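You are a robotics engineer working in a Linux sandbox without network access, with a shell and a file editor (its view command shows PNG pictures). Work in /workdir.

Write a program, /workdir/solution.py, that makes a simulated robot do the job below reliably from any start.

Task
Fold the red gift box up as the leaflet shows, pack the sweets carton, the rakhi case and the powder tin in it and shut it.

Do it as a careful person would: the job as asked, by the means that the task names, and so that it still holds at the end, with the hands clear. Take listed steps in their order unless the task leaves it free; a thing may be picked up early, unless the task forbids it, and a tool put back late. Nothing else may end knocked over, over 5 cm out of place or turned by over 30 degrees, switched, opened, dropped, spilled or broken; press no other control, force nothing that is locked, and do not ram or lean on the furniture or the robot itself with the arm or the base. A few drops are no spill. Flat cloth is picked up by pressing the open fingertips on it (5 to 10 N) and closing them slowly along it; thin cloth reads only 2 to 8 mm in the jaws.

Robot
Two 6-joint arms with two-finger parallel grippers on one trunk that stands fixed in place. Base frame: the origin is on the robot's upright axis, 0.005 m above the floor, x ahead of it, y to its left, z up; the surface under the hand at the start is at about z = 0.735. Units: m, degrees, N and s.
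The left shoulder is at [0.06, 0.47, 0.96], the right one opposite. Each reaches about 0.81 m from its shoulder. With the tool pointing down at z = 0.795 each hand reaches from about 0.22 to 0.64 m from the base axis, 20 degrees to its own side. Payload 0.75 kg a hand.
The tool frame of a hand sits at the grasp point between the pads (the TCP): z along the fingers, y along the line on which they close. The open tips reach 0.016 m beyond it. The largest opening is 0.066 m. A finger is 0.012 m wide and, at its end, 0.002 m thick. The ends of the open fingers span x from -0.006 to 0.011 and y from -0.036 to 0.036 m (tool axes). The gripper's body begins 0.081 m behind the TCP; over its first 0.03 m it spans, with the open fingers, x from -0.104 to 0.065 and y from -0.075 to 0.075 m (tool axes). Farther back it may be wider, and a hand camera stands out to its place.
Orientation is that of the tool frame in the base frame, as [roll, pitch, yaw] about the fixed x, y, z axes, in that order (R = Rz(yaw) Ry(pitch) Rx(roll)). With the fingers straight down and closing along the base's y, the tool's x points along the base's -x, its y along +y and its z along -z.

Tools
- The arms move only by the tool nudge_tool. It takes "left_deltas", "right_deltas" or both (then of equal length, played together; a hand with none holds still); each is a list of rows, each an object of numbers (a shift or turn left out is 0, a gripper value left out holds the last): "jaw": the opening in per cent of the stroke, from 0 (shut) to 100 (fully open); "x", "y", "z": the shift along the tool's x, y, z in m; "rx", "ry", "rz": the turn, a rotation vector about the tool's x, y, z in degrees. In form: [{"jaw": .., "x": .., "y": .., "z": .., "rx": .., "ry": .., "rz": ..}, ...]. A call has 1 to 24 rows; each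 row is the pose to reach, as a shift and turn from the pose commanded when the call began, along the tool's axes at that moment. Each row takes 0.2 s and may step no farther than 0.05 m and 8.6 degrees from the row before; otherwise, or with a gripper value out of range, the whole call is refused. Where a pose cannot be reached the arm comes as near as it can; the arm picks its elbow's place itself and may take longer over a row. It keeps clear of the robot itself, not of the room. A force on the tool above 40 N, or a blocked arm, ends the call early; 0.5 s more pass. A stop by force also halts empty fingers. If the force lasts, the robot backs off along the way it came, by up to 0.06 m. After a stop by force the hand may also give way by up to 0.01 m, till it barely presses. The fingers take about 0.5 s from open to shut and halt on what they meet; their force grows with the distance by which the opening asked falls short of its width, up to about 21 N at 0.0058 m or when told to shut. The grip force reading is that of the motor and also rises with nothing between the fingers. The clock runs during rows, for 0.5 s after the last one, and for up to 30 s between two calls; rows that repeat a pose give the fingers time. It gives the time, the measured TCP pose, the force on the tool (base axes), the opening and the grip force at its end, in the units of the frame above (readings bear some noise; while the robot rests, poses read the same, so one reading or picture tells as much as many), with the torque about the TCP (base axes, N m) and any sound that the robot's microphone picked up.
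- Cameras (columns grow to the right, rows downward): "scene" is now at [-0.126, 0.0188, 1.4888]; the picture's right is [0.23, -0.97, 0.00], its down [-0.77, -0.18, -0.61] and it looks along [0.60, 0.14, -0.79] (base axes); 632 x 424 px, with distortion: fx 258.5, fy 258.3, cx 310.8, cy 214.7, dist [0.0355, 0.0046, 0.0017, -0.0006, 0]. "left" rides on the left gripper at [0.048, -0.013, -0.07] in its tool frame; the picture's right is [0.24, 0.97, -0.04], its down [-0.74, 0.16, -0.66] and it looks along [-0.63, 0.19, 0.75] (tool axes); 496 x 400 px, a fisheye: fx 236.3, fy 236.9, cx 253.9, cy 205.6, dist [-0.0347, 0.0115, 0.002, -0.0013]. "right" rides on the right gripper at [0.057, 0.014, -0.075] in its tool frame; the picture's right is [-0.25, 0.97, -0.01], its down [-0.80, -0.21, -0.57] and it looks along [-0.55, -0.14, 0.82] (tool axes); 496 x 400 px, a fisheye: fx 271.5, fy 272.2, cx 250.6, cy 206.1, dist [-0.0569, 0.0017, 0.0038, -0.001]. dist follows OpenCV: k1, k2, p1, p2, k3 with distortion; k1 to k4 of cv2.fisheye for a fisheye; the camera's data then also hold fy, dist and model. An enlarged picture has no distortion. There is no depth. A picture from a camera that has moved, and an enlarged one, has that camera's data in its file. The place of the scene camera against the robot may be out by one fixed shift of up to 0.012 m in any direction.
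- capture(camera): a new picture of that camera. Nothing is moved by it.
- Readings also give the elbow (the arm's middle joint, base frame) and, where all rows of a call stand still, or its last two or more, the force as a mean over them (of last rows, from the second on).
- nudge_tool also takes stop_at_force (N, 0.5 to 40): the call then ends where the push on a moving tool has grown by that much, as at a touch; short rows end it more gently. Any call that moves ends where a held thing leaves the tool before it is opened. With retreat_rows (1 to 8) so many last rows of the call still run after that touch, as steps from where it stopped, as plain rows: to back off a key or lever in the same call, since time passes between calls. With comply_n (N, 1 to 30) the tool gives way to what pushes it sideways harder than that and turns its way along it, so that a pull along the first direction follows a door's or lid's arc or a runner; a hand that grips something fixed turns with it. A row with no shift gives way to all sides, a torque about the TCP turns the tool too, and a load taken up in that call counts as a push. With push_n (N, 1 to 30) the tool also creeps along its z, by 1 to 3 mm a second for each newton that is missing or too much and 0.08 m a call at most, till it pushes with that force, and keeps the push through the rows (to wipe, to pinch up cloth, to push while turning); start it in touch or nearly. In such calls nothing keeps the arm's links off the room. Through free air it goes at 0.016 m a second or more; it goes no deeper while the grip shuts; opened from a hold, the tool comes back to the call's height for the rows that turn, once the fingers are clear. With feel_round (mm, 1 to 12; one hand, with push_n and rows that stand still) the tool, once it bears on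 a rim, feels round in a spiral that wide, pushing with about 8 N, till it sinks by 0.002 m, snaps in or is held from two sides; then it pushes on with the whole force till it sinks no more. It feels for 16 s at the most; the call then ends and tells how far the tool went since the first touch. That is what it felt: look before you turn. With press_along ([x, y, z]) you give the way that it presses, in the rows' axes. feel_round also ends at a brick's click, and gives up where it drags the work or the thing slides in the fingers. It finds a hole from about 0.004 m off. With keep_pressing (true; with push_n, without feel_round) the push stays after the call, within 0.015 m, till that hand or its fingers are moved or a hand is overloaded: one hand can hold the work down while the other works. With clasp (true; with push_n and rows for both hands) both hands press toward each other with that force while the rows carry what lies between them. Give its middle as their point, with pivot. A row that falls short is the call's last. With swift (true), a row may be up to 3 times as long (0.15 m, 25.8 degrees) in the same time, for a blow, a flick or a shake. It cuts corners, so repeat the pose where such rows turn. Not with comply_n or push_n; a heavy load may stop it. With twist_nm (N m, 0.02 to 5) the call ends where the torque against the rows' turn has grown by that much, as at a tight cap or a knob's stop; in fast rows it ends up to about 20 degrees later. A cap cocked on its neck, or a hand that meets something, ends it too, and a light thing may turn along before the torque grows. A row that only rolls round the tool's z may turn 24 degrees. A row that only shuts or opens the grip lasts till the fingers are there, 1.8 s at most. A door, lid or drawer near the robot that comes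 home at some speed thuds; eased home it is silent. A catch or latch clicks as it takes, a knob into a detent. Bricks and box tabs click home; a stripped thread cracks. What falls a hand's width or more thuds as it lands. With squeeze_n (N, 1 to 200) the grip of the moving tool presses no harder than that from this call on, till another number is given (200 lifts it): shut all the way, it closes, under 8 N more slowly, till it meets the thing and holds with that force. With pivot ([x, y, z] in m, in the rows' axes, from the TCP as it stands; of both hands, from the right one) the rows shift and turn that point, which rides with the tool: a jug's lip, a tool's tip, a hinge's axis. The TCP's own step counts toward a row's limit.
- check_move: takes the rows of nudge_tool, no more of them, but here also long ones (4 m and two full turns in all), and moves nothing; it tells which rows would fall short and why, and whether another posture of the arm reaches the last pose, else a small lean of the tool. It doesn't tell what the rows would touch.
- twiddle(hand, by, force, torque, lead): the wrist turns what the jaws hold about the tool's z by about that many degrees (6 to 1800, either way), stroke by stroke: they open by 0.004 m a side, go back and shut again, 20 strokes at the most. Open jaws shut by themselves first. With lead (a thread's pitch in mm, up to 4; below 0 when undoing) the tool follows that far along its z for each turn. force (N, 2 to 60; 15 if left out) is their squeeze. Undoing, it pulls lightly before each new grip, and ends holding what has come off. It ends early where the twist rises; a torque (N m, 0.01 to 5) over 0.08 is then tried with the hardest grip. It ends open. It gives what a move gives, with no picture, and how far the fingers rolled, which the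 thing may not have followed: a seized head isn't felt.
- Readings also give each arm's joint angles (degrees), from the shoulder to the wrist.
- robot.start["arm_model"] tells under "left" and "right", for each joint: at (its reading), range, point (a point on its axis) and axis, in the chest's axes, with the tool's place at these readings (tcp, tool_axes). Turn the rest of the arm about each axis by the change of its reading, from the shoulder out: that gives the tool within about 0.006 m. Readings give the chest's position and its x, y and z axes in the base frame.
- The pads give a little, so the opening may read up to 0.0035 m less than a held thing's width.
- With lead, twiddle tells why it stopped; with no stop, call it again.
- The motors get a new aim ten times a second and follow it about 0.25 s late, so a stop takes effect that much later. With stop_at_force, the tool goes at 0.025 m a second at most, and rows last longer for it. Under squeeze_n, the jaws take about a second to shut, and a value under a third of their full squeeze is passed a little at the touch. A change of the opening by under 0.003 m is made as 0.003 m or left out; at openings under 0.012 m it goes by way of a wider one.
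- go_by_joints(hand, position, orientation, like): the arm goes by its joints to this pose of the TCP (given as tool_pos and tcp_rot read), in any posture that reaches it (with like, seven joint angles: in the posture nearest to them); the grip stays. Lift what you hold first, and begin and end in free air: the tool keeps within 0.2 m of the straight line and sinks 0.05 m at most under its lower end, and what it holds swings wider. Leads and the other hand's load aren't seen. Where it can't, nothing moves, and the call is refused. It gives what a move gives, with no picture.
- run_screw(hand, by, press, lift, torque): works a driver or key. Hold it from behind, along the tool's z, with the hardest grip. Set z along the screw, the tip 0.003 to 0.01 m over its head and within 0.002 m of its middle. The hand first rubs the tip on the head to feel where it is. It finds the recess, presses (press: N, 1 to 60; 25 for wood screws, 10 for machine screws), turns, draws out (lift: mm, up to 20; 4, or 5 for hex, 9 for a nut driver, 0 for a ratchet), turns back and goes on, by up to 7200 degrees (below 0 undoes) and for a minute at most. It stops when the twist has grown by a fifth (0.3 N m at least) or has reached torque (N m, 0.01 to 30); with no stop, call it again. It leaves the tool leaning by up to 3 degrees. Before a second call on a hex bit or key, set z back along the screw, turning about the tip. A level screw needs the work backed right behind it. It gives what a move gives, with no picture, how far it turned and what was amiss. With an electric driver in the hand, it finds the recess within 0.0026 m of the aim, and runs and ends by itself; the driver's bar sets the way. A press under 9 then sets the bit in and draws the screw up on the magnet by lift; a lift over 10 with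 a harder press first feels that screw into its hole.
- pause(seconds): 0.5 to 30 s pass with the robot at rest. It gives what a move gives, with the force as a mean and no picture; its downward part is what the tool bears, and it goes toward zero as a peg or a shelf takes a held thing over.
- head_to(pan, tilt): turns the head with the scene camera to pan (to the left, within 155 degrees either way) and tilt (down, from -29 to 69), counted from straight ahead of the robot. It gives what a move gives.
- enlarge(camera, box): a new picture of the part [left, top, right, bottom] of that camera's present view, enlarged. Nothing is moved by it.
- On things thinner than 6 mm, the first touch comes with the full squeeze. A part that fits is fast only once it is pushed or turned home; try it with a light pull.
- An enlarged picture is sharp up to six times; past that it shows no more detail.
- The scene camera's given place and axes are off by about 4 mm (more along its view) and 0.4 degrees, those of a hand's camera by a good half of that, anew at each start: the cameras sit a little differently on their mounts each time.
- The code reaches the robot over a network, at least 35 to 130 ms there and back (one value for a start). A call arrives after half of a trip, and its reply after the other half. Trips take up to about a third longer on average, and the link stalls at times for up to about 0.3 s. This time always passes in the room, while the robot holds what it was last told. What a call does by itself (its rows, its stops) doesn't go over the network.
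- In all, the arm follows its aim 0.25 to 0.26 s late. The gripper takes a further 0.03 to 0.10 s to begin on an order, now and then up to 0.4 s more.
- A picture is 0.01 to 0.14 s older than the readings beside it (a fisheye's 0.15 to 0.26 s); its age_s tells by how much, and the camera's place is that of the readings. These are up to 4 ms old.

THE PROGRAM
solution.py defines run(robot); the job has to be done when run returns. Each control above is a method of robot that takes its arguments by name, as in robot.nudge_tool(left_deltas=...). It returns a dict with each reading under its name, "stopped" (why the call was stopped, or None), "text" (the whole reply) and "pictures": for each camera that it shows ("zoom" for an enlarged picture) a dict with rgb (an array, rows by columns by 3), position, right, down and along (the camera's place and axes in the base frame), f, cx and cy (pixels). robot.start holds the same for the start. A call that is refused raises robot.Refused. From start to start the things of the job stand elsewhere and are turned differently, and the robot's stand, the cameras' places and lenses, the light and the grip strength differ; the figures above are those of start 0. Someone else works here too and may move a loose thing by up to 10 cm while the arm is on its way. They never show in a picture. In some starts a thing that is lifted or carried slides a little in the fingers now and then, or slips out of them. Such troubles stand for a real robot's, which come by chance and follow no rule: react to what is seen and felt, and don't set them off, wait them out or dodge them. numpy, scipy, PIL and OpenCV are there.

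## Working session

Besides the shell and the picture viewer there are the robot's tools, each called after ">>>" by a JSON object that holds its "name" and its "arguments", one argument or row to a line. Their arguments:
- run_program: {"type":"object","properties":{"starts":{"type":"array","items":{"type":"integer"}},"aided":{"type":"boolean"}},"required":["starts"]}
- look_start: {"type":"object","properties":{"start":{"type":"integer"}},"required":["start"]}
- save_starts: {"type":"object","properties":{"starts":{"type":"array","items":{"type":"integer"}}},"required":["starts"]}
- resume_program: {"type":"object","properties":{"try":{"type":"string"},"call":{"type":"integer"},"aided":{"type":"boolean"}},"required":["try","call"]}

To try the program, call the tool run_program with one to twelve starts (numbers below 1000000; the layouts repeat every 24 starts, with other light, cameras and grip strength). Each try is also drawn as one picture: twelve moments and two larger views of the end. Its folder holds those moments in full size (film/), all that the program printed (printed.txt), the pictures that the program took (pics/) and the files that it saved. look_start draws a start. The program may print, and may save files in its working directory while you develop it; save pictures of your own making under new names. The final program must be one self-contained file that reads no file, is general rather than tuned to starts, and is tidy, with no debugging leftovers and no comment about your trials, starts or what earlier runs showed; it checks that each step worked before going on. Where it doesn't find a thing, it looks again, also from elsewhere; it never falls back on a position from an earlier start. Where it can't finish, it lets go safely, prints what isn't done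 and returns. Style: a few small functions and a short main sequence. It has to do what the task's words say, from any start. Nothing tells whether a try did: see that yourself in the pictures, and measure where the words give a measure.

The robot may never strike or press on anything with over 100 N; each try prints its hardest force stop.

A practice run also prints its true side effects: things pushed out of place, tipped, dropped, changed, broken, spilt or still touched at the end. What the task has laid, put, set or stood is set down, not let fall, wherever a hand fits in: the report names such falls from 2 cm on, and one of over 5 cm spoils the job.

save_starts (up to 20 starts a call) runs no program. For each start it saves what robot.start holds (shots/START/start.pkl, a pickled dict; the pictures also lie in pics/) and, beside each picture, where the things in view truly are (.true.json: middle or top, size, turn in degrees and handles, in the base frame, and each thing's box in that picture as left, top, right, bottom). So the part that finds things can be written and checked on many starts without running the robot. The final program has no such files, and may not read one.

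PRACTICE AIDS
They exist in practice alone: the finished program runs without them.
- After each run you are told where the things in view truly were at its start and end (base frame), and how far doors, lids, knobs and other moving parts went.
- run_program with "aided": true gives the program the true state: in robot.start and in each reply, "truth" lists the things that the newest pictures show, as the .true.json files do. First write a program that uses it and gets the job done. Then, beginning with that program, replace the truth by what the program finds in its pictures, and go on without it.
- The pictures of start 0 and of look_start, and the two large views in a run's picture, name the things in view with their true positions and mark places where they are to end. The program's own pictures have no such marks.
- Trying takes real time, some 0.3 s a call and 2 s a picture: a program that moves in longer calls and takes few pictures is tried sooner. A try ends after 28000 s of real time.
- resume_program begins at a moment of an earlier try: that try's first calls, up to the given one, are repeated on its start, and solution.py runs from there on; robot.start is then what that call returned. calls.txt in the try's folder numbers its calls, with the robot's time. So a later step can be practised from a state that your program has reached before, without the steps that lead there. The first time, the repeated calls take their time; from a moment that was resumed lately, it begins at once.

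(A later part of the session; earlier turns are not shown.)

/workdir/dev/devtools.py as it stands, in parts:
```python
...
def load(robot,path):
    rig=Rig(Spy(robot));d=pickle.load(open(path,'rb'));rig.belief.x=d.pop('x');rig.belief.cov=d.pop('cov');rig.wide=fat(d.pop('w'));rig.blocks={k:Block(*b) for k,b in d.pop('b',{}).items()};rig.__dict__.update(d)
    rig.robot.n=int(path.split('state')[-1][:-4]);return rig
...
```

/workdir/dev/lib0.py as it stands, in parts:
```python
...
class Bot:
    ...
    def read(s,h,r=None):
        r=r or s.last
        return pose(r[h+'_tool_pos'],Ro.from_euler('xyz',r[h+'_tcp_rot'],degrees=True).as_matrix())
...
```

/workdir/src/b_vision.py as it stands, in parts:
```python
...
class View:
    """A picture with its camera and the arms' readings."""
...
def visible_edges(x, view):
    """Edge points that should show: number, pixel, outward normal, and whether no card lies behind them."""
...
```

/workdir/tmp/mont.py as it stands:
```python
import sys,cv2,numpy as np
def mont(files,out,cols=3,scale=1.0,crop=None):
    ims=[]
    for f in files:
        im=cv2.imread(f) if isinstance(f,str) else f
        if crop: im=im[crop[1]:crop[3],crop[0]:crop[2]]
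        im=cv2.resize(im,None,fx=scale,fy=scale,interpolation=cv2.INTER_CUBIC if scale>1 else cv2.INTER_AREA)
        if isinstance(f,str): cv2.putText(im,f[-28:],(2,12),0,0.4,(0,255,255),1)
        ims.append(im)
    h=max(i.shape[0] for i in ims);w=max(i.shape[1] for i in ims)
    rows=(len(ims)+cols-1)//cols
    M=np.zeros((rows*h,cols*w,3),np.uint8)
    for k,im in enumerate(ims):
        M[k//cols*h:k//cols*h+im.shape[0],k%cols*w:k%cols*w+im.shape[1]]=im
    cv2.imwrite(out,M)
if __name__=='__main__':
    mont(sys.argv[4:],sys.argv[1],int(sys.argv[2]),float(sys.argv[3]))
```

View /workdir/tmp/m.png

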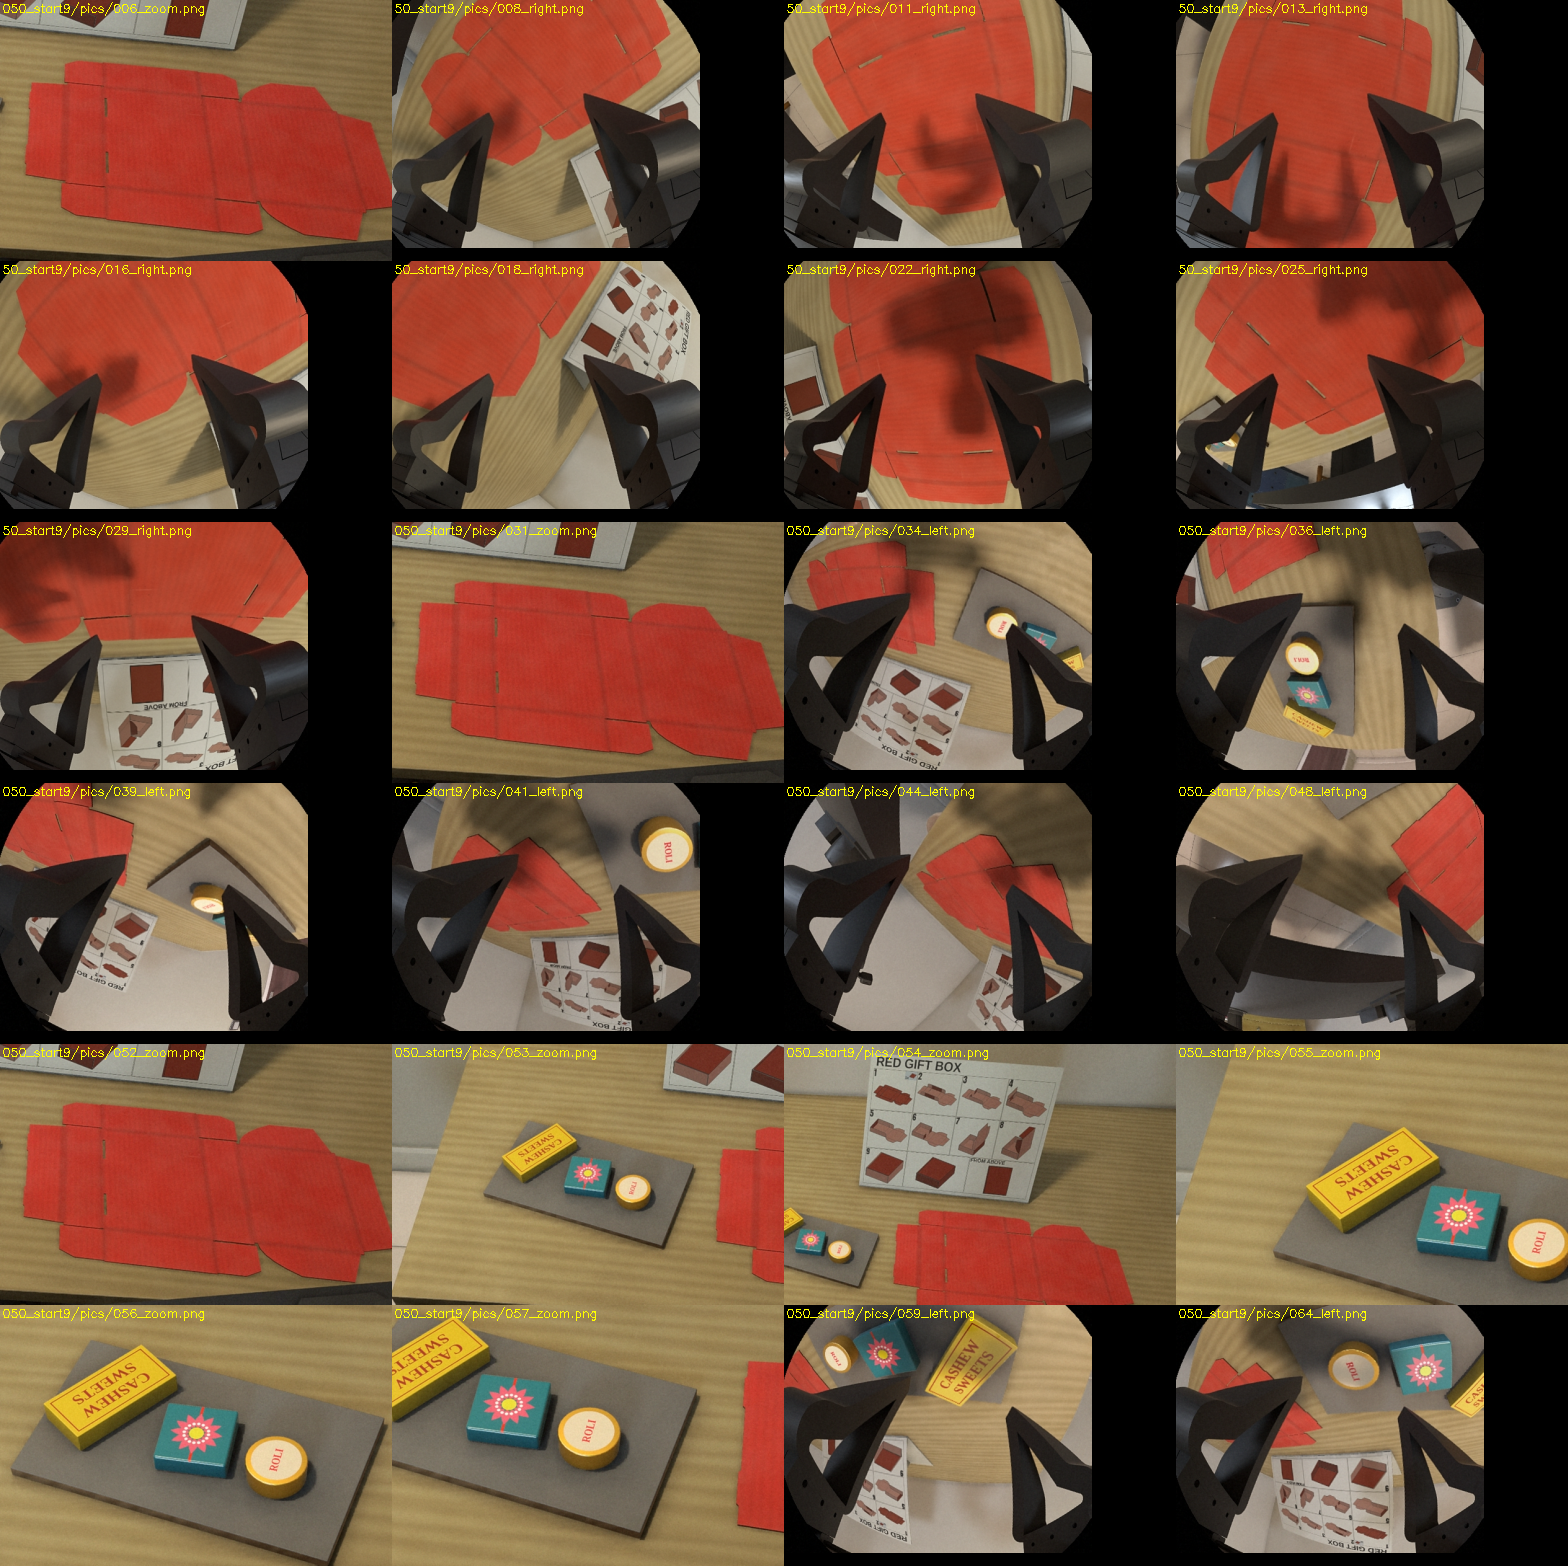

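>>> {"name": "run_program", "arguments": {
  "starts": [1,2,3,4,5,6,7,8,10,11],
  "aided": true
}}

```text
start 1: the program ran to its end; ended at 89 s after 52 calls; force stops 0; side effects: none; picture: runs/051_start1/film.png
truly, at the start (base frame, m): red gift box middle [0.356, -0.074, 0.744], turned 150.0 degrees; sweets carton middle [0.368, 0.365, 0.762], turned -173.0 degrees; red gift box inside top [0.355, -0.075, 0.745], turned 150.0 degrees; rakhi case middle [0.362, 0.275, 0.76], turned -155.0 degrees; powder tin middle [0.373, 0.184, 0.761], turned 105.0 degrees; red gift box right side middle [0.255, -0.015, 0.744], turned to 0.0 degrees (shut 90.0, open 0.0); red gift box right front ear middle [0.306, 0.072, 0.744], turned to -0.0 degrees (shut 90.0, open 0.0); red gift box front wall middle [0.407, 0.013, 0.744], turned to -0.0 degrees (shut 90.0, open 0.0); red gift box wall top middle [0.421, 0.037, 0.744], turned to -0.0 degrees (shut 90.0, open 0.0); red gift box right back ear middle [0.205, -0.102, 0.744], turned to 0.0 degrees (shut 90.0, open 0.0); small project board middle [0.366, 0.289, 0.747], turned 6.0 degrees; red gift box inner wall middle [0.435, 0.061, 0.744], turned to -0.0 degrees (shut 90.0, open 0.0); red gift box back wall middle [0.305, -0.161, 0.744], turned to -0.0 degrees (shut 90.0, open 0.0); red gift box left side middle [0.457, -0.133, 0.744], turned to -0.0 degrees (shut 90.0, open 0.0); red gift box left front ear middle [0.508, -0.046, 0.744], turned to -0.0 degrees (shut 90.0, open 0.0); red gift box right lid wing middle [0.162, -0.194, 0.744], turned to 0.0 degrees (shut 90.0, open 0.0)
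truly, at the end (base frame, m): red gift box middle [0.356, -0.074, 0.744], turned 150.0 degrees; sweets carton middle [0.368, 0.365, 0.762], turned -173.0 degrees; red gift box inside top [0.355, -0.075, 0.745], turned 150.0 degrees; rakhi case middle [0.362, 0.275, 0.76], turned -155.0 degrees; powder tin middle [0.373, 0.184, 0.761], turned 105.0 degrees; red gift box lid flap middle [0.21, -0.325, 0.744], turned to 0.0 degrees (shut 90.0, open 0.0); small project board middle [0.366, 0.289, 0.747], turned 6.0 degrees; red gift box left lid wing middle [0.348, -0.303, 0.744], turned to 0.0 degrees (shut 90.0, open 0.0)
truly, parts that move: red gift box right side turns from 90 (shut) to 0 (open) degrees: 0 at the start, 0 to 0 on the way, 0 at the end; red gift box right front ear turns from 90 (shut) to 0 (open) degrees: -0 at the start, -0 to -0 on the way, -0 at the end; red gift box front wall turns from 90 (shut) to 0 (open) degrees: -0 at the start, -0 to -0 on the way, -0 at the end; red gift box wall top turns from 90 (shut) to 0 (open) degrees: -0 at the start, -0 to -0 on the way, -0 at the end; red gift box right back ear turns from 90 (shut) to 0 (open) degrees: 0 at the start, 0 to 0 on the way, 0 at the end; red gift box inner wall turns from 90 (shut) to 0 (open) degrees: -0 at the start, -0 to -0 on the way, -0 at the end; red gift box back wall turns from 90 (shut) to 0 (open) degrees: -0 at the start, -0 to -0 on the way, -0 at the end; red gift box left side turns from 90 (shut) to 0 (open) degrees: -0 at the start, -0 to -0 on the way, -0 at the end

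start 2: the program ran to its end; ended at 92 s after 52 calls; force stops 0; side effects: none; picture: runs/051_start2/film.png
truly, at the start (base frame, m): red gift box middle [0.39, -0.144, 0.749], turned 159.0 degrees; sweets carton middle [0.426, 0.279, 0.768], turned 176.0 degrees; red gift box inside top [0.39, -0.146, 0.75], turned 159.0 degrees; rakhi case middle [0.433, 0.182, 0.766], turned 115.0 degrees; powder tin middle [0.46, 0.099, 0.766], turned 164.0 degrees; red gift box right side middle [0.281, -0.103, 0.749], turned to -0.0 degrees (shut 90.0, open 0.0); small project board middle [0.445, 0.197, 0.753], turned 24.0 degrees; red gift box right front ear middle [0.317, -0.008, 0.749], turned to -0.0 degrees (shut 90.0, open 0.0); red gift box front wall middle [0.426, -0.05, 0.749], turned to -0.0 degrees (shut 90.0, open 0.0); red gift box wall top middle [0.436, -0.024, 0.749], turned to -0.0 degrees (shut 90.0, open 0.0); red gift box inner wall middle [0.446, 0.002, 0.749], turned to -0.0 degrees (shut 90.0, open 0.0); red gift box right back ear middle [0.246, -0.196, 0.749], turned to 0.0 degrees (shut 90.0, open 0.0); red gift box back wall middle [0.354, -0.238, 0.749], turned to -0.0 degrees (shut 90.0, open 0.0); red gift box left side middle [0.5, -0.186, 0.749], turned to -0.0 degrees (shut 90.0, open 0.0); red gift box left front ear middle [0.536, -0.091, 0.749], turned to -0.0 degrees (shut 90.0, open 0.0); red gift box left back ear middle [0.464, -0.279, 0.749], turned to 0.0 degrees (shut 90.0, open 0.0)
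truly, at the end (base frame, m): red gift box middle [0.39, -0.144, 0.749], turned 159.0 degrees; sweets carton middle [0.426, 0.279, 0.768], turned 176.0 degrees; red gift box inside top [0.39, -0.146, 0.75], turned 159.0 degrees; rakhi case middle [0.433, 0.182, 0.766], turned 115.0 degrees; powder tin middle [0.46, 0.099, 0.766], turned 164.0 degrees; red gift box lid flap middle [0.287, -0.416, 0.749], turned to 0.0 degrees (shut 90.0, open 0.0); red gift box lid middle [0.32, -0.329, 0.749], turned to 0.0 degrees (shut 90.0, open 0.0); red gift box left lid wing middle [0.419, -0.371, 0.749], turned to 0.0 degrees (shut 90.0, open 0.0); red gift box right lid wing middle [0.218, -0.294, 0.749], turned to 0.0 degrees (shut 90.0, open 0.0)
truly, parts that move: red gift box right side turns from 90 (shut) to 0 (open) degrees: -0 at the start, -0 to -0 on the way, -0 at the end; red gift box right front ear turns from 90 (shut) to 0 (open) degrees: -0 at the start, -0 to -0 on the way, -0 at the end; red gift box front wall turns from 90 (shut) to 0 (open) degrees: -0 at the start, -0 to -0 on the way, -0 at the end; red gift box wall top turns from 90 (shut) to 0 (open) degrees: -0 at the start, -0 to -0 on the way, -0 at the end; red gift box inner wall turns from 90 (shut) to 0 (open) degrees: -0 at the start, -0 to -0 on the way, -0 at the end; red gift box right back ear turns from 90 (shut) to 0 (open) degrees: 0 at the start, 0 to 0 on the way, 0 at the end; red gift box back wall turns from 90 (shut) to 0 (open) degrees: -0 at the start, -0 to -0 on the way, -0 at the end; red gift box left side turns from 90 (shut) to 0 (open) degrees: -0 at the start, -0 to -0 on the way, -0 at the end

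start 3: the program ran to its end; ended at 95 s after 52 calls; force stops 0; side effects: none; picture: runs/051_start3/film.png
truly, at the start (base frame, m): red gift box middle [0.373, -0.228, 0.75], turned -167.0 degrees; sweets carton middle [0.387, 0.113, 0.767], turned -72.0 degrees; red gift box inside top [0.373, -0.229, 0.751], turned -167.0 degrees; rakhi case middle [0.481, 0.135, 0.767], turned 13.0 degrees; powder tin middle [0.561, 0.141, 0.768], turned 9.0 degrees; small project board middle [0.485, 0.121, 0.753], turned 96.0 degrees; red gift box inner wall middle [0.338, -0.075, 0.75], turned to -0.0 degrees (shut 90.0, open 0.0); red gift box wall top middle [0.344, -0.102, 0.75], turned to -0.0 degrees (shut 90.0, open 0.0); red gift box front wall middle [0.35, -0.13, 0.75], turned to -0.0 degrees (shut 90.0, open 0.0); red gift box right front ear middle [0.236, -0.155, 0.75], turned to -0.0 degrees (shut 90.0, open 0.0); red gift box right side middle [0.259, -0.254, 0.75], turned to -0.0 degrees (shut 90.0, open 0.0); red gift box left front ear middle [0.464, -0.103, 0.75], turned to -0.0 degrees (shut 90.0, open 0.0); red gift box left side middle [0.487, -0.202, 0.75], turned to -0.0 degrees (shut 90.0, open 0.0); red gift box back wall middle [0.395, -0.326, 0.75], turned to -0.0 degrees (shut 90.0, open 0.0); red gift box right back ear middle [0.281, -0.351, 0.75], turned to 0.0 degrees (shut 90.0, open 0.0); red gift box left back ear middle [0.509, -0.3, 0.75], turned to 0.0 degrees (shut 90.0, open 0.0)
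truly, at the end (base frame, m): red gift box middle [0.373, -0.228, 0.75], turned -167.0 degrees; sweets carton middle [0.387, 0.113, 0.767], turned -72.0 degrees; red gift box inside top [0.373, -0.229, 0.751], turned -167.0 degrees; rakhi case middle [0.481, 0.135, 0.767], turned 13.0 degrees; powder tin middle [0.561, 0.141, 0.768], turned 9.0 degrees; red gift box right lid wing middle [0.312, -0.448, 0.75], turned to 0.0 degrees (shut 90.0, open 0.0); red gift box lid flap middle [0.437, -0.512, 0.75], turned to 0.0 degrees (shut 90.0, open 0.0); red gift box lid middle [0.416, -0.421, 0.75], turned to 0.0 degrees (shut 90.0, open 0.0); red gift box right back ear middle [0.281, -0.351, 0.75], turned to 0.0 degrees (shut 90.0, open 0.0); red gift box back wall middle [0.395, -0.326, 0.75], turned to -0.0 degrees (shut 90.0, open 0.0); red gift box left lid wing middle [0.522, -0.401, 0.75], turned to 0.0 degrees (shut 90.0, open 0.0)
truly, parts that move: red gift box inner wall turns from 90 (shut) to 0 (open) degrees: -0 at the start, -0 to -0 on the way, -0 at the end; red gift box wall top turns from 90 (shut) to 0 (open) degrees: -0 at the start, -0 to -0 on the way, -0 at the end; red gift box front wall turns from 90 (shut) to 0 (open) degrees: -0 at the start, -0 to -0 on the way, -0 at the end; red gift box right front ear turns from 90 (shut) to 0 (open) degrees: -0 at the start, -0 to -0 on the way, -0 at the end; red gift box right side turns from 90 (shut) to 0 (open) degrees: -0 at the start, -0 to -0 on the way, -0 at the end; red gift box left front ear turns from 90 (shut) to 0 (open) degrees: -0 at the start, -0 to -0 on the way, -0 at the end; red gift box left side turns from 90 (shut) to 0 (open) degrees: -0 at the start, -0 to -0 on the way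, -0 at the end; red gift box back wall turns from 90 (shut) to 0 (open) degrees: -0 at the start, -0 to -0 on the way, -0 at the end

start 4: the program ran to its end; ended at 92 s after 52 calls; force stops 0; side effects: none; picture: runs/051_start4/film.png
truly, at the start (base frame, m): red gift box middle [0.362, -0.17, 0.747], turned -176.0 degrees; sweets carton middle [0.493, 0.121, 0.764], turned -141.0 degrees; red gift box inside top [0.362, -0.172, 0.748], turned -176.0 degrees; rakhi case middle [0.394, 0.128, 0.764], turned 72.0 degrees; powder tin middle [0.327, 0.168, 0.764], turned 132.0 degrees; small project board middle [0.399, 0.146, 0.75], turned -105.0 degrees; red gift box right side middle [0.245, -0.178, 0.747], turned to -0.0 degrees (shut 90.0, open 0.0); red gift box front wall middle [0.356, -0.07, 0.747], turned to -0.0 degrees (shut 90.0, open 0.0); red gift box right front ear middle [0.239, -0.077, 0.747], turned to -0.0 degrees (shut 90.0, open 0.0); red gift box wall top middle [0.354, -0.042, 0.747], turned to -0.0 degrees (shut 90.0, open 0.0); red gift box inner wall middle [0.352, -0.014, 0.747], turned to -0.0 degrees (shut 90.0, open 0.0); red gift box back wall middle [0.368, -0.271, 0.747], turned to -0.0 degrees (shut 90.0, open 0.0); red gift box right back ear middle [0.252, -0.278, 0.747], turned to 0.0 degrees (shut 90.0, open 0.0); red gift box left side middle [0.479, -0.163, 0.747], turned to -0.0 degrees (shut 90.0, open 0.0); red gift box left front ear middle [0.472, -0.062, 0.747], turned to -0.0 degrees (shut 90.0, open 0.0); red gift box left back ear middle [0.485, -0.263, 0.747], turned to 0.0 degrees (shut 90.0, open 0.0)
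truly, at the end (base frame, m): red gift box middle [0.362, -0.17, 0.747], turned -176.0 degrees; sweets carton middle [0.493, 0.121, 0.764], turned -141.0 degrees; red gift box inside top [0.362, -0.172, 0.748], turned -176.0 degrees; rakhi case middle [0.394, 0.128, 0.764], turned 72.0 degrees; powder tin middle [0.327, 0.168, 0.764], turned 132.0 degrees; red gift box lid flap middle [0.38, -0.461, 0.747], turned to 0.0 degrees (shut 90.0, open 0.0); red gift box right lid wing middle [0.267, -0.378, 0.747], turned to 0.0 degrees (shut 90.0, open 0.0); red gift box lid middle [0.374, -0.368, 0.747], turned to 0.0 degrees (shut 90.0, open 0.0); red gift box right back ear middle [0.252, -0.278, 0.747], turned to 0.0 degrees (shut 90.0, open 0.0); red gift box left lid wing middle [0.482, -0.365, 0.747], turned to 0.0 degrees (shut 90.0, open 0.0); red gift box back wall middle [0.368, -0.271, 0.747], turned to -0.0 degrees (shut 90.0, open 0.0)
truly, parts that move: red gift box right side turns from 90 (shut) to 0 (open) degrees: -0 at the start, -0 to -0 on the way, -0 at the end; red gift box front wall turns from 90 (shut) to 0 (open) degrees: -0 at the start, -0 to -0 on the way, -0 at the end; red gift box right front ear turns from 90 (shut) to 0 (open) degrees: -0 at the start, -0 to -0 on the way, -0 at the end; red gift box wall top turns from 90 (shut) to 0 (open) degrees: -0 at the start, -0 to -0 on the way, -0 at the end; red gift box inner wall turns from 90 (shut) to 0 (open) degrees: -0 at the start, -0 to -0 on the way, -0 at the end; red gift box back wall turns from 90 (shut) to 0 (open) degrees: -0 at the start, -0 to -0 on the way, -0 at the end; red gift box right back ear turns from 90 (shut) to 0 (open) degrees: 0 at the start, 0 to 0 on the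 way, 0 at the end; red gift box left side turns from 90 (shut) to 0 (open) degrees: -0 at the start, -0 to -0 on the way, -0 at the end

start 5: the program ran to its end; ended at 89 s after 52 calls; force stops 0; side effects: none; picture: runs/051_start5/film.png
truly, at the start (base frame, m): red gift box middle [0.456, -0.101, 0.742], turned -160.0 degrees; sweets carton middle [0.316, 0.284, 0.759], turned 86.0 degrees; red gift box inside top [0.457, -0.102, 0.743], turned -160.0 degrees; rakhi case middle [0.424, 0.262, 0.758], turned 84.0 degrees; powder tin middle [0.492, 0.232, 0.759], turned 166.0 degrees; red gift box right front ear middle [0.312, -0.046, 0.742], turned to -0.0 degrees (shut 90.0, open 0.0); red gift box front wall middle [0.421, -0.006, 0.742], turned to -0.0 degrees (shut 90.0, open 0.0); small project board middle [0.418, 0.271, 0.745], turned 81.0 degrees; red gift box wall top middle [0.412, 0.02, 0.742], turned to -0.0 degrees (shut 90.0, open 0.0); red gift box right side middle [0.346, -0.141, 0.742], turned to -0.0 degrees (shut 90.0, open 0.0); red gift box inner wall middle [0.402, 0.047, 0.742], turned to -0.0 degrees (shut 90.0, open 0.0); red gift box right back ear middle [0.381, -0.235, 0.742], turned to 0.0 degrees (shut 90.0, open 0.0); red gift box left front ear middle [0.531, 0.035, 0.742], turned to -0.0 degrees (shut 90.0, open 0.0); red gift box back wall middle [0.491, -0.195, 0.742], turned to -0.0 degrees (shut 90.0, open 0.0); red gift box left side middle [0.566, -0.06, 0.742], turned to -0.0 degrees (shut 90.0, open 0.0); red gift box left back ear middle [0.6, -0.154, 0.742], turned to 0.0 degrees (shut 90.0, open 0.0)
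truly, at the end (base frame, m): red gift box middle [0.456, -0.101, 0.742], turned -160.0 degrees; sweets carton middle [0.316, 0.284, 0.759], turned 86.0 degrees; red gift box inside top [0.457, -0.102, 0.743], turned -160.0 degrees; rakhi case middle [0.424, 0.262, 0.758], turned 84.0 degrees; powder tin middle [0.492, 0.232, 0.759], turned 166.0 degrees; red gift box right lid wing middle [0.425, -0.327, 0.742], turned to 0.0 degrees (shut 90.0, open 0.0); small project board middle [0.418, 0.271, 0.745], turned 81.0 degrees
truly, parts that move: red gift box right front ear turns from 90 (shut) to 0 (open) degrees: -0 at the start, -0 to -0 on the way, -0 at the end; red gift box front wall turns from 90 (shut) to 0 (open) degrees: -0 at the start, -0 to -0 on the way, -0 at the end; red gift box wall top turns from 90 (shut) to 0 (open) degrees: -0 at the start, -0 to -0 on the way, -0 at the end; red gift box right side turns from 90 (shut) to 0 (open) degrees: -0 at the start, -0 to -0 on the way, -0 at the end; red gift box inner wall turns from 90 (shut) to 0 (open) degrees: -0 at the start, -0 to -0 on the way, -0 at the end; red gift box right back ear turns from 90 (shut) to 0 (open) degrees: 0 at the start, 0 to 0 on the way, 0 at the end; red gift box left front ear turns from 90 (shut) to 0 (open) degrees: -0 at the start, -0 to -0 on the way, -0 at the end; red gift box back wall turns from 90 (shut) to 0 (open) degrees: -0 at the start, -0 to -0 on the way, -0 at the end

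start 6: the program ran to its end; ended at 97 s after 51 calls; force stops 0; side effects: none; picture: runs/051_start6/film.png
truly, at the start (base frame, m): red gift box middle [0.384, -0.212, 0.733], turned 138.0 degrees; sweets carton middle [0.593, 0.073, 0.751], turned 70.0 degrees; red gift box inside top [0.383, -0.212, 0.734], turned 138.0 degrees; rakhi case middle [0.523, 0.11, 0.751], turned -126.0 degrees; powder tin middle [0.441, 0.155, 0.751], turned -73.0 degrees; red gift box right side middle [0.296, -0.134, 0.733], turned to 0.0 degrees (shut 90.0, open 0.0); red gift box right front ear middle [0.364, -0.058, 0.733], turned to -0.0 degrees (shut 90.0, open 0.0); red gift box right back ear middle [0.23, -0.209, 0.733], turned to 0.0 degrees (shut 90.0, open 0.0); red gift box front wall middle [0.451, -0.136, 0.733], turned to -0.0 degrees (shut 90.0, open 0.0); red gift box back wall middle [0.317, -0.287, 0.733], turned to -0.0 degrees (shut 90.0, open 0.0); red gift box wall top middle [0.47, -0.115, 0.733], turned to -0.0 degrees (shut 90.0, open 0.0); red gift box inner wall middle [0.488, -0.094, 0.733], turned to -0.0 degrees (shut 90.0, open 0.0); small project board middle [0.512, 0.127, 0.737], turned -116.0 degrees; red gift box left side middle [0.471, -0.29, 0.733], turned to -0.0 degrees (shut 90.0, open 0.0); red gift box right lid wing middle [0.169, -0.29, 0.733], turned to 0.0 degrees (shut 90.0, open 0.0); red gift box lid middle [0.252, -0.359, 0.733], turned to 0.0 degrees (shut 90.0, open 0.0)
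truly, at the end (base frame, m): red gift box middle [0.384, -0.212, 0.733], turned 138.0 degrees; sweets carton middle [0.593, 0.073, 0.751], turned 70.0 degrees; red gift box inside top [0.383, -0.212, 0.734], turned 138.0 degrees; rakhi case middle [0.523, 0.11, 0.751], turned -126.0 degrees; powder tin middle [0.441, 0.155, 0.751], turned -73.0 degrees; red gift box lid flap middle [0.19, -0.429, 0.733], turned to 0.0 degrees (shut 90.0, open 0.0); red gift box left lid wing middle [0.33, -0.434, 0.733], turned to 0.0 degrees (shut 90.0, open 0.0); red gift box lid middle [0.252, -0.359, 0.733], turned to 0.0 degrees (shut 90.0, open 0.0); red gift box left back ear middle [0.404, -0.364, 0.733], turned to 0.0 degrees (shut 90.0, open 0.0); red gift box back wall middle [0.317, -0.287, 0.733], turned to -0.0 degrees (shut 90.0, open 0.0); red gift box right lid wing middle [0.169, -0.29, 0.733], turned to 0.0 degrees (shut 90.0, open 0.0)
truly, parts that move: red gift box right side turns from 90 (shut) to 0 (open) degrees: 0 at the start, 0 to 0 on the way, 0 at the end; red gift box right front ear turns from 90 (shut) to 0 (open) degrees: -0 at the start, -0 to -0 on the way, -0 at the end; red gift box right back ear turns from 90 (shut) to 0 (open) degrees: 0 at the start, 0 to 0 on the way, 0 at the end; red gift box front wall turns from 90 (shut) to 0 (open) degrees: -0 at the start, -0 to -0 on the way, -0 at the end; red gift box back wall turns from 90 (shut) to 0 (open) degrees: -0 at the start, -0 to -0 on the way, -0 at the end; red gift box wall top turns from 90 (shut) to 0 (open) degrees: -0 at the start, -0 to -0 on the way, -0 at the end; red gift box inner wall turns from 90 (shut) to 0 (open) degrees: -0 at the start, -0 to -0 on the way, -0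 at the end; red gift box left side turns from 90 (shut) to 0 (open) degrees: -0 at the start, -0 to -0 on the way, -0 at the end

start 7: the program ran to its end; ended at 93 s after 52 calls; force stops 0; side effects: none; picture: runs/051_start7/film.png
truly, at the start (base frame, m): red gift box middle [0.375, -0.298, 0.74], turned -165.0 degrees; sweets carton middle [0.41, 0.031, 0.757], turned -66.0 degrees; red gift box inside top [0.375, -0.299, 0.741], turned -165.0 degrees; rakhi case middle [0.503, -0.005, 0.757], turned 169.0 degrees; powder tin middle [0.579, -0.024, 0.758], turned 164.0 degrees; red gift box right side middle [0.262, -0.329, 0.74], turned to 0.0 degrees (shut 90.0, open 0.0); red gift box back wall middle [0.401, -0.395, 0.74], turned to -0.0 degrees (shut 90.0, open 0.0); red gift box front wall middle [0.348, -0.201, 0.74], turned to -0.0 degrees (shut 90.0, open 0.0); red gift box right back ear middle [0.288, -0.425, 0.74], turned to 0.0 degrees (shut 90.0, open 0.0); red gift box right front ear middle [0.235, -0.231, 0.74], turned to -0.0 degrees (shut 90.0, open 0.0); red gift box wall top middle [0.341, -0.173, 0.74], turned to -0.0 degrees (shut 90.0, open 0.0); red gift box left side middle [0.488, -0.267, 0.74], turned to -0.0 degrees (shut 90.0, open 0.0); red gift box inner wall middle [0.333, -0.146, 0.74], turned to -0.0 degrees (shut 90.0, open 0.0); red gift box left back ear middle [0.514, -0.364, 0.74], turned to 0.0 degrees (shut 90.0, open 0.0); red gift box left front ear middle [0.461, -0.169, 0.74], turned to -0.0 degrees (shut 90.0, open 0.0); red gift box lid middle [0.427, -0.489, 0.74], turned to 0.0 degrees (shut 90.0, open 0.0)
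truly, at the end (base frame, m): red gift box middle [0.375, -0.298, 0.74], turned -165.0 degrees; sweets carton middle [0.41, 0.031, 0.757], turned -66.0 degrees; red gift box inside top [0.375, -0.299, 0.741], turned -165.0 degrees; rakhi case middle [0.503, -0.005, 0.757], turned 169.0 degrees; powder tin middle [0.579, -0.024, 0.758], turned 164.0 degrees; red gift box right lid wing middle [0.324, -0.52, 0.74], turned to 0.0 degrees (shut 90.0, open 0.0); red gift box right back ear middle [0.288, -0.425, 0.74], turned to 0.0 degrees (shut 90.0, open 0.0); red gift box lid flap middle [0.451, -0.578, 0.74], turned to 0.0 degrees (shut 90.0, open 0.0); red gift box lid middle [0.427, -0.489, 0.74], turned to 0.0 degrees (shut 90.0, open 0.0); red gift box back wall middle [0.401, -0.395, 0.74], turned to -0.0 degrees (shut 90.0, open 0.0); red gift box right side middle [0.262, -0.329, 0.74], turned to 0.0 degrees (shut 90.0, open 0.0); red gift box left lid wing middle [0.532, -0.464, 0.74], turned to 0.0 degrees (shut 90.0, open 0.0)
truly, parts that move: red gift box right side turns from 90 (shut) to 0 (open) degrees: 0 at the start, 0 to 0 on the way, 0 at the end; red gift box back wall turns from 90 (shut) to 0 (open) degrees: -0 at the start, -0 to -0 on the way, -0 at the end; red gift box front wall turns from 90 (shut) to 0 (open) degrees: -0 at the start, -0 to -0 on the way, -0 at the end; red gift box right back ear turns from 90 (shut) to 0 (open) degrees: 0 at the start, 0 to 0 on the way, 0 at the end; red gift box right front ear turns from 90 (shut) to 0 (open) degrees: -0 at the start, -0 to -0 on the way, -0 at the end; red gift box wall top turns from 90 (shut) to 0 (open) degrees: -0 at the start, -0 to -0 on the way, -0 at the end; red gift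 box left side turns from 90 (shut) to 0 (open) degrees: -0 at the start, -0 to -0 on the way, -0 at the end; red gift box inner wall turns from 90 (shut) to 0 (open) degrees: -0 at the start, -0 to -0 on the way, -0 at the end

start 8: the program crashed; ended at 76 s after 41 calls; force stops 0; side effects: none; picture: runs/051_start8/film.png
truly, at the start (base frame, m): red gift box middle [0.395, -0.198, 0.748], turned 165.0 degrees; sweets carton middle [0.522, 0.153, 0.766], turned 173.0 degrees; red gift box inside top [0.394, -0.199, 0.749], turned 165.0 degrees; rakhi case middle [0.484, 0.073, 0.766], turned 62.0 degrees; powder tin middle [0.455, 0.012, 0.767], turned 75.0 degrees; red gift box front wall middle [0.42, -0.1, 0.748], turned to -0.0 degrees (shut 90.0, open 0.0); red gift box right side middle [0.281, -0.169, 0.748], turned to -0.0 degrees (shut 90.0, open 0.0); small project board middle [0.491, 0.072, 0.753], turned -25.0 degrees; red gift box back wall middle [0.369, -0.295, 0.748], turned to 0.0 degrees (shut 90.0, open 0.0); red gift box wall top middle [0.427, -0.073, 0.748], turned to -0.0 degrees (shut 90.0, open 0.0); red gift box right front ear middle [0.307, -0.07, 0.748], turned to -0.0 degrees (shut 90.0, open 0.0); red gift box inner wall middle [0.434, -0.046, 0.748], turned to -0.0 degrees (shut 90.0, open 0.0); red gift box left side middle [0.508, -0.227, 0.748], turned to 0.0 degrees (shut 90.0, open 0.0); red gift box right back ear middle [0.257, -0.265, 0.748], turned to 0.0 degrees (shut 90.0, open 0.0); red gift box left front ear middle [0.533, -0.129, 0.748], turned to -0.0 degrees (shut 90.0, open 0.0); red gift box left back ear middle [0.483, -0.324, 0.748], turned to 0.0 degrees (shut 90.0, open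 0.0)
truly, at the end (base frame, m): red gift box middle [0.395, -0.198, 0.748], turned 165.0 degrees; sweets carton middle [0.522, 0.153, 0.766], turned 173.0 degrees; red gift box inside top [0.394, -0.199, 0.749], turned 165.0 degrees; rakhi case middle [0.484, 0.073, 0.766], turned 62.0 degrees; powder tin middle [0.455, 0.012, 0.767], turned 75.0 degrees; red gift box lid flap middle [0.322, -0.479, 0.748], turned to 0.0 degrees (shut 90.0, open 0.0); red gift box lid middle [0.345, -0.389, 0.748], turned to -0.1 degrees (shut 90.0, open 0.0); red gift box right lid wing middle [0.24, -0.366, 0.748], turned to -0.0 degrees (shut 90.0, open 0.0); red gift box left lid wing middle [0.448, -0.42, 0.748], turned to 0.0 degrees (shut 90.0, open 0.0); red gift box back wall middle [0.369, -0.295, 0.748], turned to 0.0 degrees (shut 90.0, open 0.0); red gift box right back ear middle [0.257, -0.265, 0.748], turned to 0.0 degrees (shut 90.0, open 0.0)
truly, parts that move: red gift box front wall turns from 90 (shut) to 0 (open) degrees: -0 at the start, -0 to -0 on the way, -0 at the end; red gift box right side turns from 90 (shut) to 0 (open) degrees: -0 at the start, -0 to -0 on the way, -0 at the end; red gift box back wall turns from 90 (shut) to 0 (open) degrees: 0 at the start, 0 to 0 on the way, 0 at the end; red gift box wall top turns from 90 (shut) to 0 (open) degrees: -0 at the start, -0 to -0 on the way, -0 at the end; red gift box right front ear turns from 90 (shut) to 0 (open) degrees: -0 at the start, -0 to -0 on the way, -0 at the end; red gift box inner wall turns from 90 (shut) to 0 (open) degrees: -0 at the start, -0 to -0 on the way, -0 at the end; red gift box left side turns from 90 (shut) to 0 (open) degrees: 0 at the start, 0 to 0 on the way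, 0 at the end; red gift box right back ear turns from 90 (shut) to 0 (open) degrees: 0 at the start, 0 to 0 on the way, 0 at the end
Traceback (most recent call last):
  File "solution.py", line 778, in run
    for h in HANDS[::-1]: calibrate(rig,h)
                          ~~~~~~~~~^^^^^^^
  File "solution.py", line 718, in calibrate
    require(len(views) > 3, f"the {hand} hand's camera doesn't see the box")
    ~~~~~~~^^^^^^^^^^^^^^^^^^^^^^^^^^^^^^^^^^^^^^^^^^^^^^^^^^^^^^^^^^^^^^^^^
  File "solution.py", line 450, in require
    raise Failed(complaint)
<run_path>.Failed: the left hand's camera doesn't see the box

start 10: the program ran to its end; ended at 92 s after 52 calls; force stops 0; side effects: none; picture: runs/051_start10/film.png
truly, at the start (base frame, m): red gift box middle [0.421, -0.148, 0.747], turned 169.0 degrees; sweets carton middle [0.375, 0.169, 0.766], turned 19.0 degrees; red gift box inside top [0.421, -0.149, 0.748], turned 169.0 degrees; rakhi case middle [0.344, 0.253, 0.765], turned -124.0 degrees; powder tin middle [0.402, 0.34, 0.766], turned 52.0 degrees; small project board middle [0.372, 0.255, 0.751], turned 173.0 degrees; red gift box right front ear middle [0.326, -0.026, 0.747], turned to -0.0 degrees (shut 90.0, open 0.0); red gift box right side middle [0.306, -0.126, 0.747], turned to -0.0 degrees (shut 90.0, open 0.0); red gift box front wall middle [0.44, -0.049, 0.747], turned to -0.0 degrees (shut 90.0, open 0.0); red gift box wall top middle [0.446, -0.021, 0.747], turned to -0.0 degrees (shut 90.0, open 0.0); red gift box right back ear middle [0.288, -0.224, 0.747], turned to 0.0 degrees (shut 90.0, open 0.0); red gift box inner wall middle [0.451, 0.006, 0.747], turned to -0.0 degrees (shut 90.0, open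 0.0); red gift box back wall middle [0.403, -0.247, 0.747], turned to -0.0 degrees (shut 90.0, open 0.0); red gift box right lid wing middle [0.278, -0.326, 0.747], turned to 0.0 degrees (shut 90.0, open 0.0); red gift box left front ear middle [0.555, -0.07, 0.747], turned to -0.0 degrees (shut 90.0, open 0.0); red gift box left side middle [0.536, -0.17, 0.747], turned to -0.0 degrees (shut 90.0, open 0.0)
truly, at the end (base frame, m): red gift box middle [0.421, -0.148, 0.747], turned 169.0 degrees; sweets carton middle [0.375, 0.169, 0.766], turned 19.0 degrees; red gift box inside top [0.421, -0.149, 0.748], turned 169.0 degrees; rakhi case middle [0.344, 0.253, 0.765], turned -124.0 degrees; powder tin middle [0.402, 0.34, 0.766], turned 52.0 degrees; red gift box lid flap middle [0.367, -0.433, 0.747], turned to 0.0 degrees (shut 90.0, open 0.0); red gift box right lid wing middle [0.278, -0.326, 0.747], turned to 0.0 degrees (shut 90.0, open 0.0); red gift box lid middle [0.384, -0.342, 0.747], turned to 0.0 degrees (shut 90.0, open 0.0); small project board middle [0.372, 0.255, 0.751], turned 173.0 degrees; red gift box left lid wing middle [0.49, -0.366, 0.747], turned to 0.0 degrees (shut 90.0, open 0.0)
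truly, parts that move: red gift box right front ear turns from 90 (shut) to 0 (open) degrees: -0 at the start, -0 to -0 on the way, -0 at the end; red gift box right side turns from 90 (shut) to 0 (open) degrees: -0 at the start, -0 to -0 on the way, -0 at the end; red gift box front wall turns from 90 (shut) to 0 (open) degrees: -0 at the start, -0 to -0 on the way, -0 at the end; red gift box wall top turns from 90 (shut) to 0 (open) degrees: -0 at the start, -0 to -0 on the way, -0 at the end; red gift box right back ear turns from 90 (shut) to 0 (open) degrees: 0 at the start, 0 to 0 on the way, 0 at the end; red gift box inner wall turns from 90 (shut) to 0 (open) degrees: -0 at the start, -0 to -0 on the way, -0 at the end; red gift box back wall turns from 90 (shut) to 0 (open) degrees: -0 at the start, -0 to -0 on the way, -0 at the end; red gift box right lid wing turns from 90 (shut) to 0 (open) degrees: 0 at the start, 0 to 0 on the way, 0 at the end

start 11: the program ran to its end; ended at 94 s after 52 calls; force stops 0; side effects: none; picture: runs/051_start11/film.png
truly, at the start (base frame, m): red gift box middle [0.451, -0.262, 0.744], turned 173.0 degrees; sweets carton middle [0.429, 0.033, 0.763], turned 103.0 degrees; red gift box inside top [0.451, -0.263, 0.745], turned 173.0 degrees; rakhi case middle [0.51, 0.068, 0.761], turned -8.0 degrees; powder tin middle [0.581, 0.034, 0.762], turned 107.0 degrees; red gift box right side middle [0.334, -0.248, 0.744], turned to -0.0 degrees (shut 90.0, open 0.0); red gift box right front ear middle [0.347, -0.147, 0.744], turned to -0.0 degrees (shut 90.0, open 0.0); red gift box front wall middle [0.462, -0.162, 0.744], turned to -0.0 degrees (shut 90.0, open 0.0); red gift box right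 back ear middle [0.323, -0.347, 0.744], turned to 0.0 degrees (shut 90.0, open 0.0); red gift box back wall middle [0.439, -0.362, 0.744], turned to -0.0 degrees (shut 90.0, open 0.0); red gift box wall top middle [0.466, -0.133, 0.744], turned to -0.0 degrees (shut 90.0, open 0.0); red gift box inner wall middle [0.469, -0.106, 0.744], turned to -0.0 degrees (shut 90.0, open 0.0); red gift box left side middle [0.567, -0.275, 0.744], turned to -0.0 degrees (shut 90.0, open 0.0); small project board middle [0.518, 0.046, 0.748], turned 102.0 degrees; red gift box left front ear middle [0.578, -0.174, 0.744], turned to -0.0 degrees (shut 90.0, open 0.0); red gift box right lid wing middle [0.32, -0.449, 0.744], turned to 0.0 degrees (shut 90.0, open 0.0)
truly, at the end (base frame, m): red gift box middle [0.451, -0.262, 0.744], turned 173.0 degrees; sweets carton middle [0.429, 0.033, 0.763], turned 103.0 degrees; red gift box inside top [0.451, -0.263, 0.745], turned 173.0 degrees; rakhi case middle [0.51, 0.068, 0.761], turned -8.0 degrees; powder tin middle [0.581, 0.034, 0.762], turned 107.0 degrees; red gift box right lid wing middle [0.32, -0.449, 0.744], turned to 0.0 degrees (shut 90.0, open 0.0); red gift box lid flap middle [0.417, -0.55, 0.744], turned to 0.0 degrees (shut 90.0, open 0.0); red gift box lid middle [0.428, -0.458, 0.744], turned to 0.0 degrees (shut 90.0, open 0.0); red gift box right back ear middle [0.323, -0.347, 0.744], turned to 0.0 degrees (shut 90.0, open 0.0); red gift box back wall middle [0.439, -0.362, 0.744], turned to -0.0 degrees (shut 90.0, open 0.0); red gift box left lid wing middle [0.534, -0.474, 0.744], turned to 0.0 degrees (shut 90.0, open 0.0)
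truly, parts that move: red gift box right side turns from 90 (shut) to 0 (open) degrees: -0 at the start, -0 to -0 on the way, -0 at the end; red gift box right front ear turns from 90 (shut) to 0 (open) degrees: -0 at the start, -0 to -0 on the way, -0 at the end; red gift box front wall turns from 90 (shut) to 0 (open) degrees: -0 at the start, -0 to -0 on the way, -0 at the end; red gift box right back ear turns from 90 (shut) to 0 (open) degrees: 0 at the start, 0 to 0 on the way, 0 at the end; red gift box back wall turns from 90 (shut) to 0 (open) degrees: -0 at the start, -0 to -0 on the way, -0 at the end; red gift box wall top turns from 90 (shut) to 0 (open) degrees: -0 at the start, -0 to -0 on the way, -0 at the end; red gift box inner wall turns from 90 (shut) to 0 (open) degrees: -0 at the start, -0 to -0 on the way, -0 at the end; red gift box left side turns from 90 (shut) to 0 (open) degrees: -0 at the start, -0 to -0 on the way, -0 at the end
```

```bash
cd /workdir && for s in 1 2 3 4 5 6 7 8 10 11; do echo -n "$s: "; cat runs/051_start$s/log.txt | sed 's/  cal right//;s/  cal left/L/;s/  */ /g' | grep -v saved | cut -c1-70 | tr '\n' '|'; echo; done
cat > tmp/data.py <<'E'
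import glob,os
os.chdir('/workdir/tmp')
exec(''.join(open(f).read() for f in sorted(glob.glob('/workdir/src/*.py'))))
import pickle,time,sys
from mont import mont
np.set_printoptions(precision=1,suppress=True,linewidth=200)
log=print
def lv(run,n):
    d=pickle.load(open(glob.glob('/workdir/runs/%s/v%03d.pkl'%(run,n))[0],'rb'));d['data']['rgb']=cv2.imdecode(d['data']['rgb'],1)
    v=View(d['camera'],d['data'],d['q'],d['openings']);v.truth={t['name']:t for t in d['truth']};v.x=d['x'];v.cov=d['cov'].astype(float);v.n=n;return v
def allv(run): return [lv(run,int(os.path.basename(f)[1:-4])) for f in sorted(glob.glob('/workdir/runs/%s/v*.pkl'%run))]
RUNS={s:'%s_start%d'%('050' if s in(0,9) else '051',s) for s in range(12)}
def bgr(v): return np.ascontiguousarray(v.data['rgb'][...,::-1])
def overlay(x,v):
    im=bgr(v);i,px,n,o=visible_edges(x,v)
    for p,k in zip(px,o): cv2.circle(im,(int(round(p[0])),int(round(p[1]))),1,(255,0,0) if k else (0,255,0),-1)
    return im
E
cd tmp && python3 -c "
exec(open('data.py').read())
mont([bgr(lv(RUNS[s],4)) for s in range(12)],'m.png',3,0.85)"
```

```text
1: [0.91] [352.4 -67.2 742.3 0. 0. -29.7] (356, -74, 744, -30, 0) 0.30987| 0.79 171| 0.54 157| 0.26 68| 0.93 164| 0.83 186| 0.91 146| 0.83 90| 0.93 111|L 0.85 136|L 0.83 110|L 0.87 117|L 0.86 91|L 0.76 197|L 0.83 239|[362.5 -75.9 743. 0. 0. -30.3] 1.8482298400000001|
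2: [0.93] [ 393. -140. 742.9 0. 0. -21. ] (390, -144, 749, -21, 0) 0.2938| 0.95 128| 0.94 180| 0.97 148| 0.95 104| 0.97 197| 0.95 124| 0.79 83| 0.94 102|L 0.81 139|L 0.82 98|L 0.84 118|L 0.85 95|L 0.91 232|L 0.94 211|[ 389.3 -145.4 748. 0. 0. -21.2] 1.924694838|
3: [0.93] [ 373.2 -224.8 743.7 0. 0. 13. ] (373, -228, 750, 13, 0) 0.2852| 0.97 185| 0.96 198| 0.95 105| 0.94 97| 0.96 126| 0.95 164| 0.94 104| 0.91 92|L 0.89 226|L 0.75 109|L 0.82 105|L 0.88 194|L 0.94 212|L 0.87 138|[ 374.7 -227.5 749.1 0. 0. 12.8] 1.9295135170000002|
4: [0.91] [ 351.6 -169.3 741.8 0. 0. 3.4] (362, -170, 747, 4, 0) 0.271661| 0.97 212| 0.94 242| 0.97 149| 0.95 103| 0.97 168| 0.90 156| 0.88 94| 0.94 93|L 0.86 153|L 0.84 115|L 0.83 139|L 0.94 172|L 0.95 220|L 0.92 168|[ 358.1 -168.6 745.8 0. 0. 3.7] 1.785928143|
5: [0.93] [461.7 -97.6 740.8 0. 0. 19.9] (456, -101, 742, 20, 0) 0.322059| 0.97 188| 0.96 197| 0.96 121| 0.95 90| 0.96 138| 0.96 169| 0.95 113| 0.90 75|L 0.90 215|L 0.86 127|L 0.86 133|L 0.87 176|L 0.94 194|L 0.70 128|[457.2 -98. 741.2 0. 0. 20.3] 1.867931523|
6: [0.93] [ 382.4 -212.1 734.7 0. 0. -41.9] (384, -212, 733, -42, 0) 0.29| 0.95 190| 0.97 198| 0.97 169| 0.96 180| 0.92 208| 0.93 148| 0.88 93| 0.96 118|L 0.89 148|L 0.80 117|L 0.83 96|L 0.73 101|L 0.70 241|L 0.74 267|[ 383.3 -212.7 733.8 0. 0. -41.8] 1.8498556940000002|
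7: [0.94] [ 369.7 -309.6 743.3 0. 0. 14.9] (375, -298, 740, 15, 0) 0.2754| 0.97 176| 0.96 184| 0.90 125| 0.95 106| 0.95 121| 0.96 180| 0.87 108| 0.91 74|L 0.90 212|L 0.48 59|L 0.82 77|L 0.90 269|L 0.89 235|L 0.70 143|[ 367.1 -302.4 740.3 0. 0. 14.7] 1.763840778|
8: [0.84] [ 386.4 -199.7 742.7 0. 0. -14.4] (395, -198, 748, -15, 0) 0.30| 0.89 171| 0.96 193| 0.81 133| 0.96 112| 0.78 159| 0.81 130| 0.62 61| 0.94 96|L 0.45 47|L 0.51 54|L 0.09 24|L 0.11 29|L 0.61 166|L 0.63 143|
10: [0.94] [ 425.5 -152.5 744.1 0. 0. -10.9] (421, -148, 747, -11, 0) 0.28| 0.97 151| 0.97 180| 0.97 149| 0.94 94| 0.96 174| 0.96 131| 0.90 95| 0.95 98|L 0.87 166|L 0.76 106|L 0.60 117|L 0.75 95|L 0.80 223|L 0.86 231|[ 420.8 -150.5 745.9 0. 0. -10.7] 1.920069565|
11: [0.94] [ 459.5 -253.9 743.1 0. 0. -6.4] (451, -262, 744, -7, 0) 0.2996| 0.97 176| 0.96 204| 0.96 119| 0.93 78| 0.95 125| 0.93 143| 0.95 93| 0.93 77|L 0.80 172|L 0.84 73|L 0.74 75|L 0.88 200|L 0.89 260|L 0.88 173|[ 452.7 -257.5 742.3 0. 0. -6.2] 1.9339449180000001|
```

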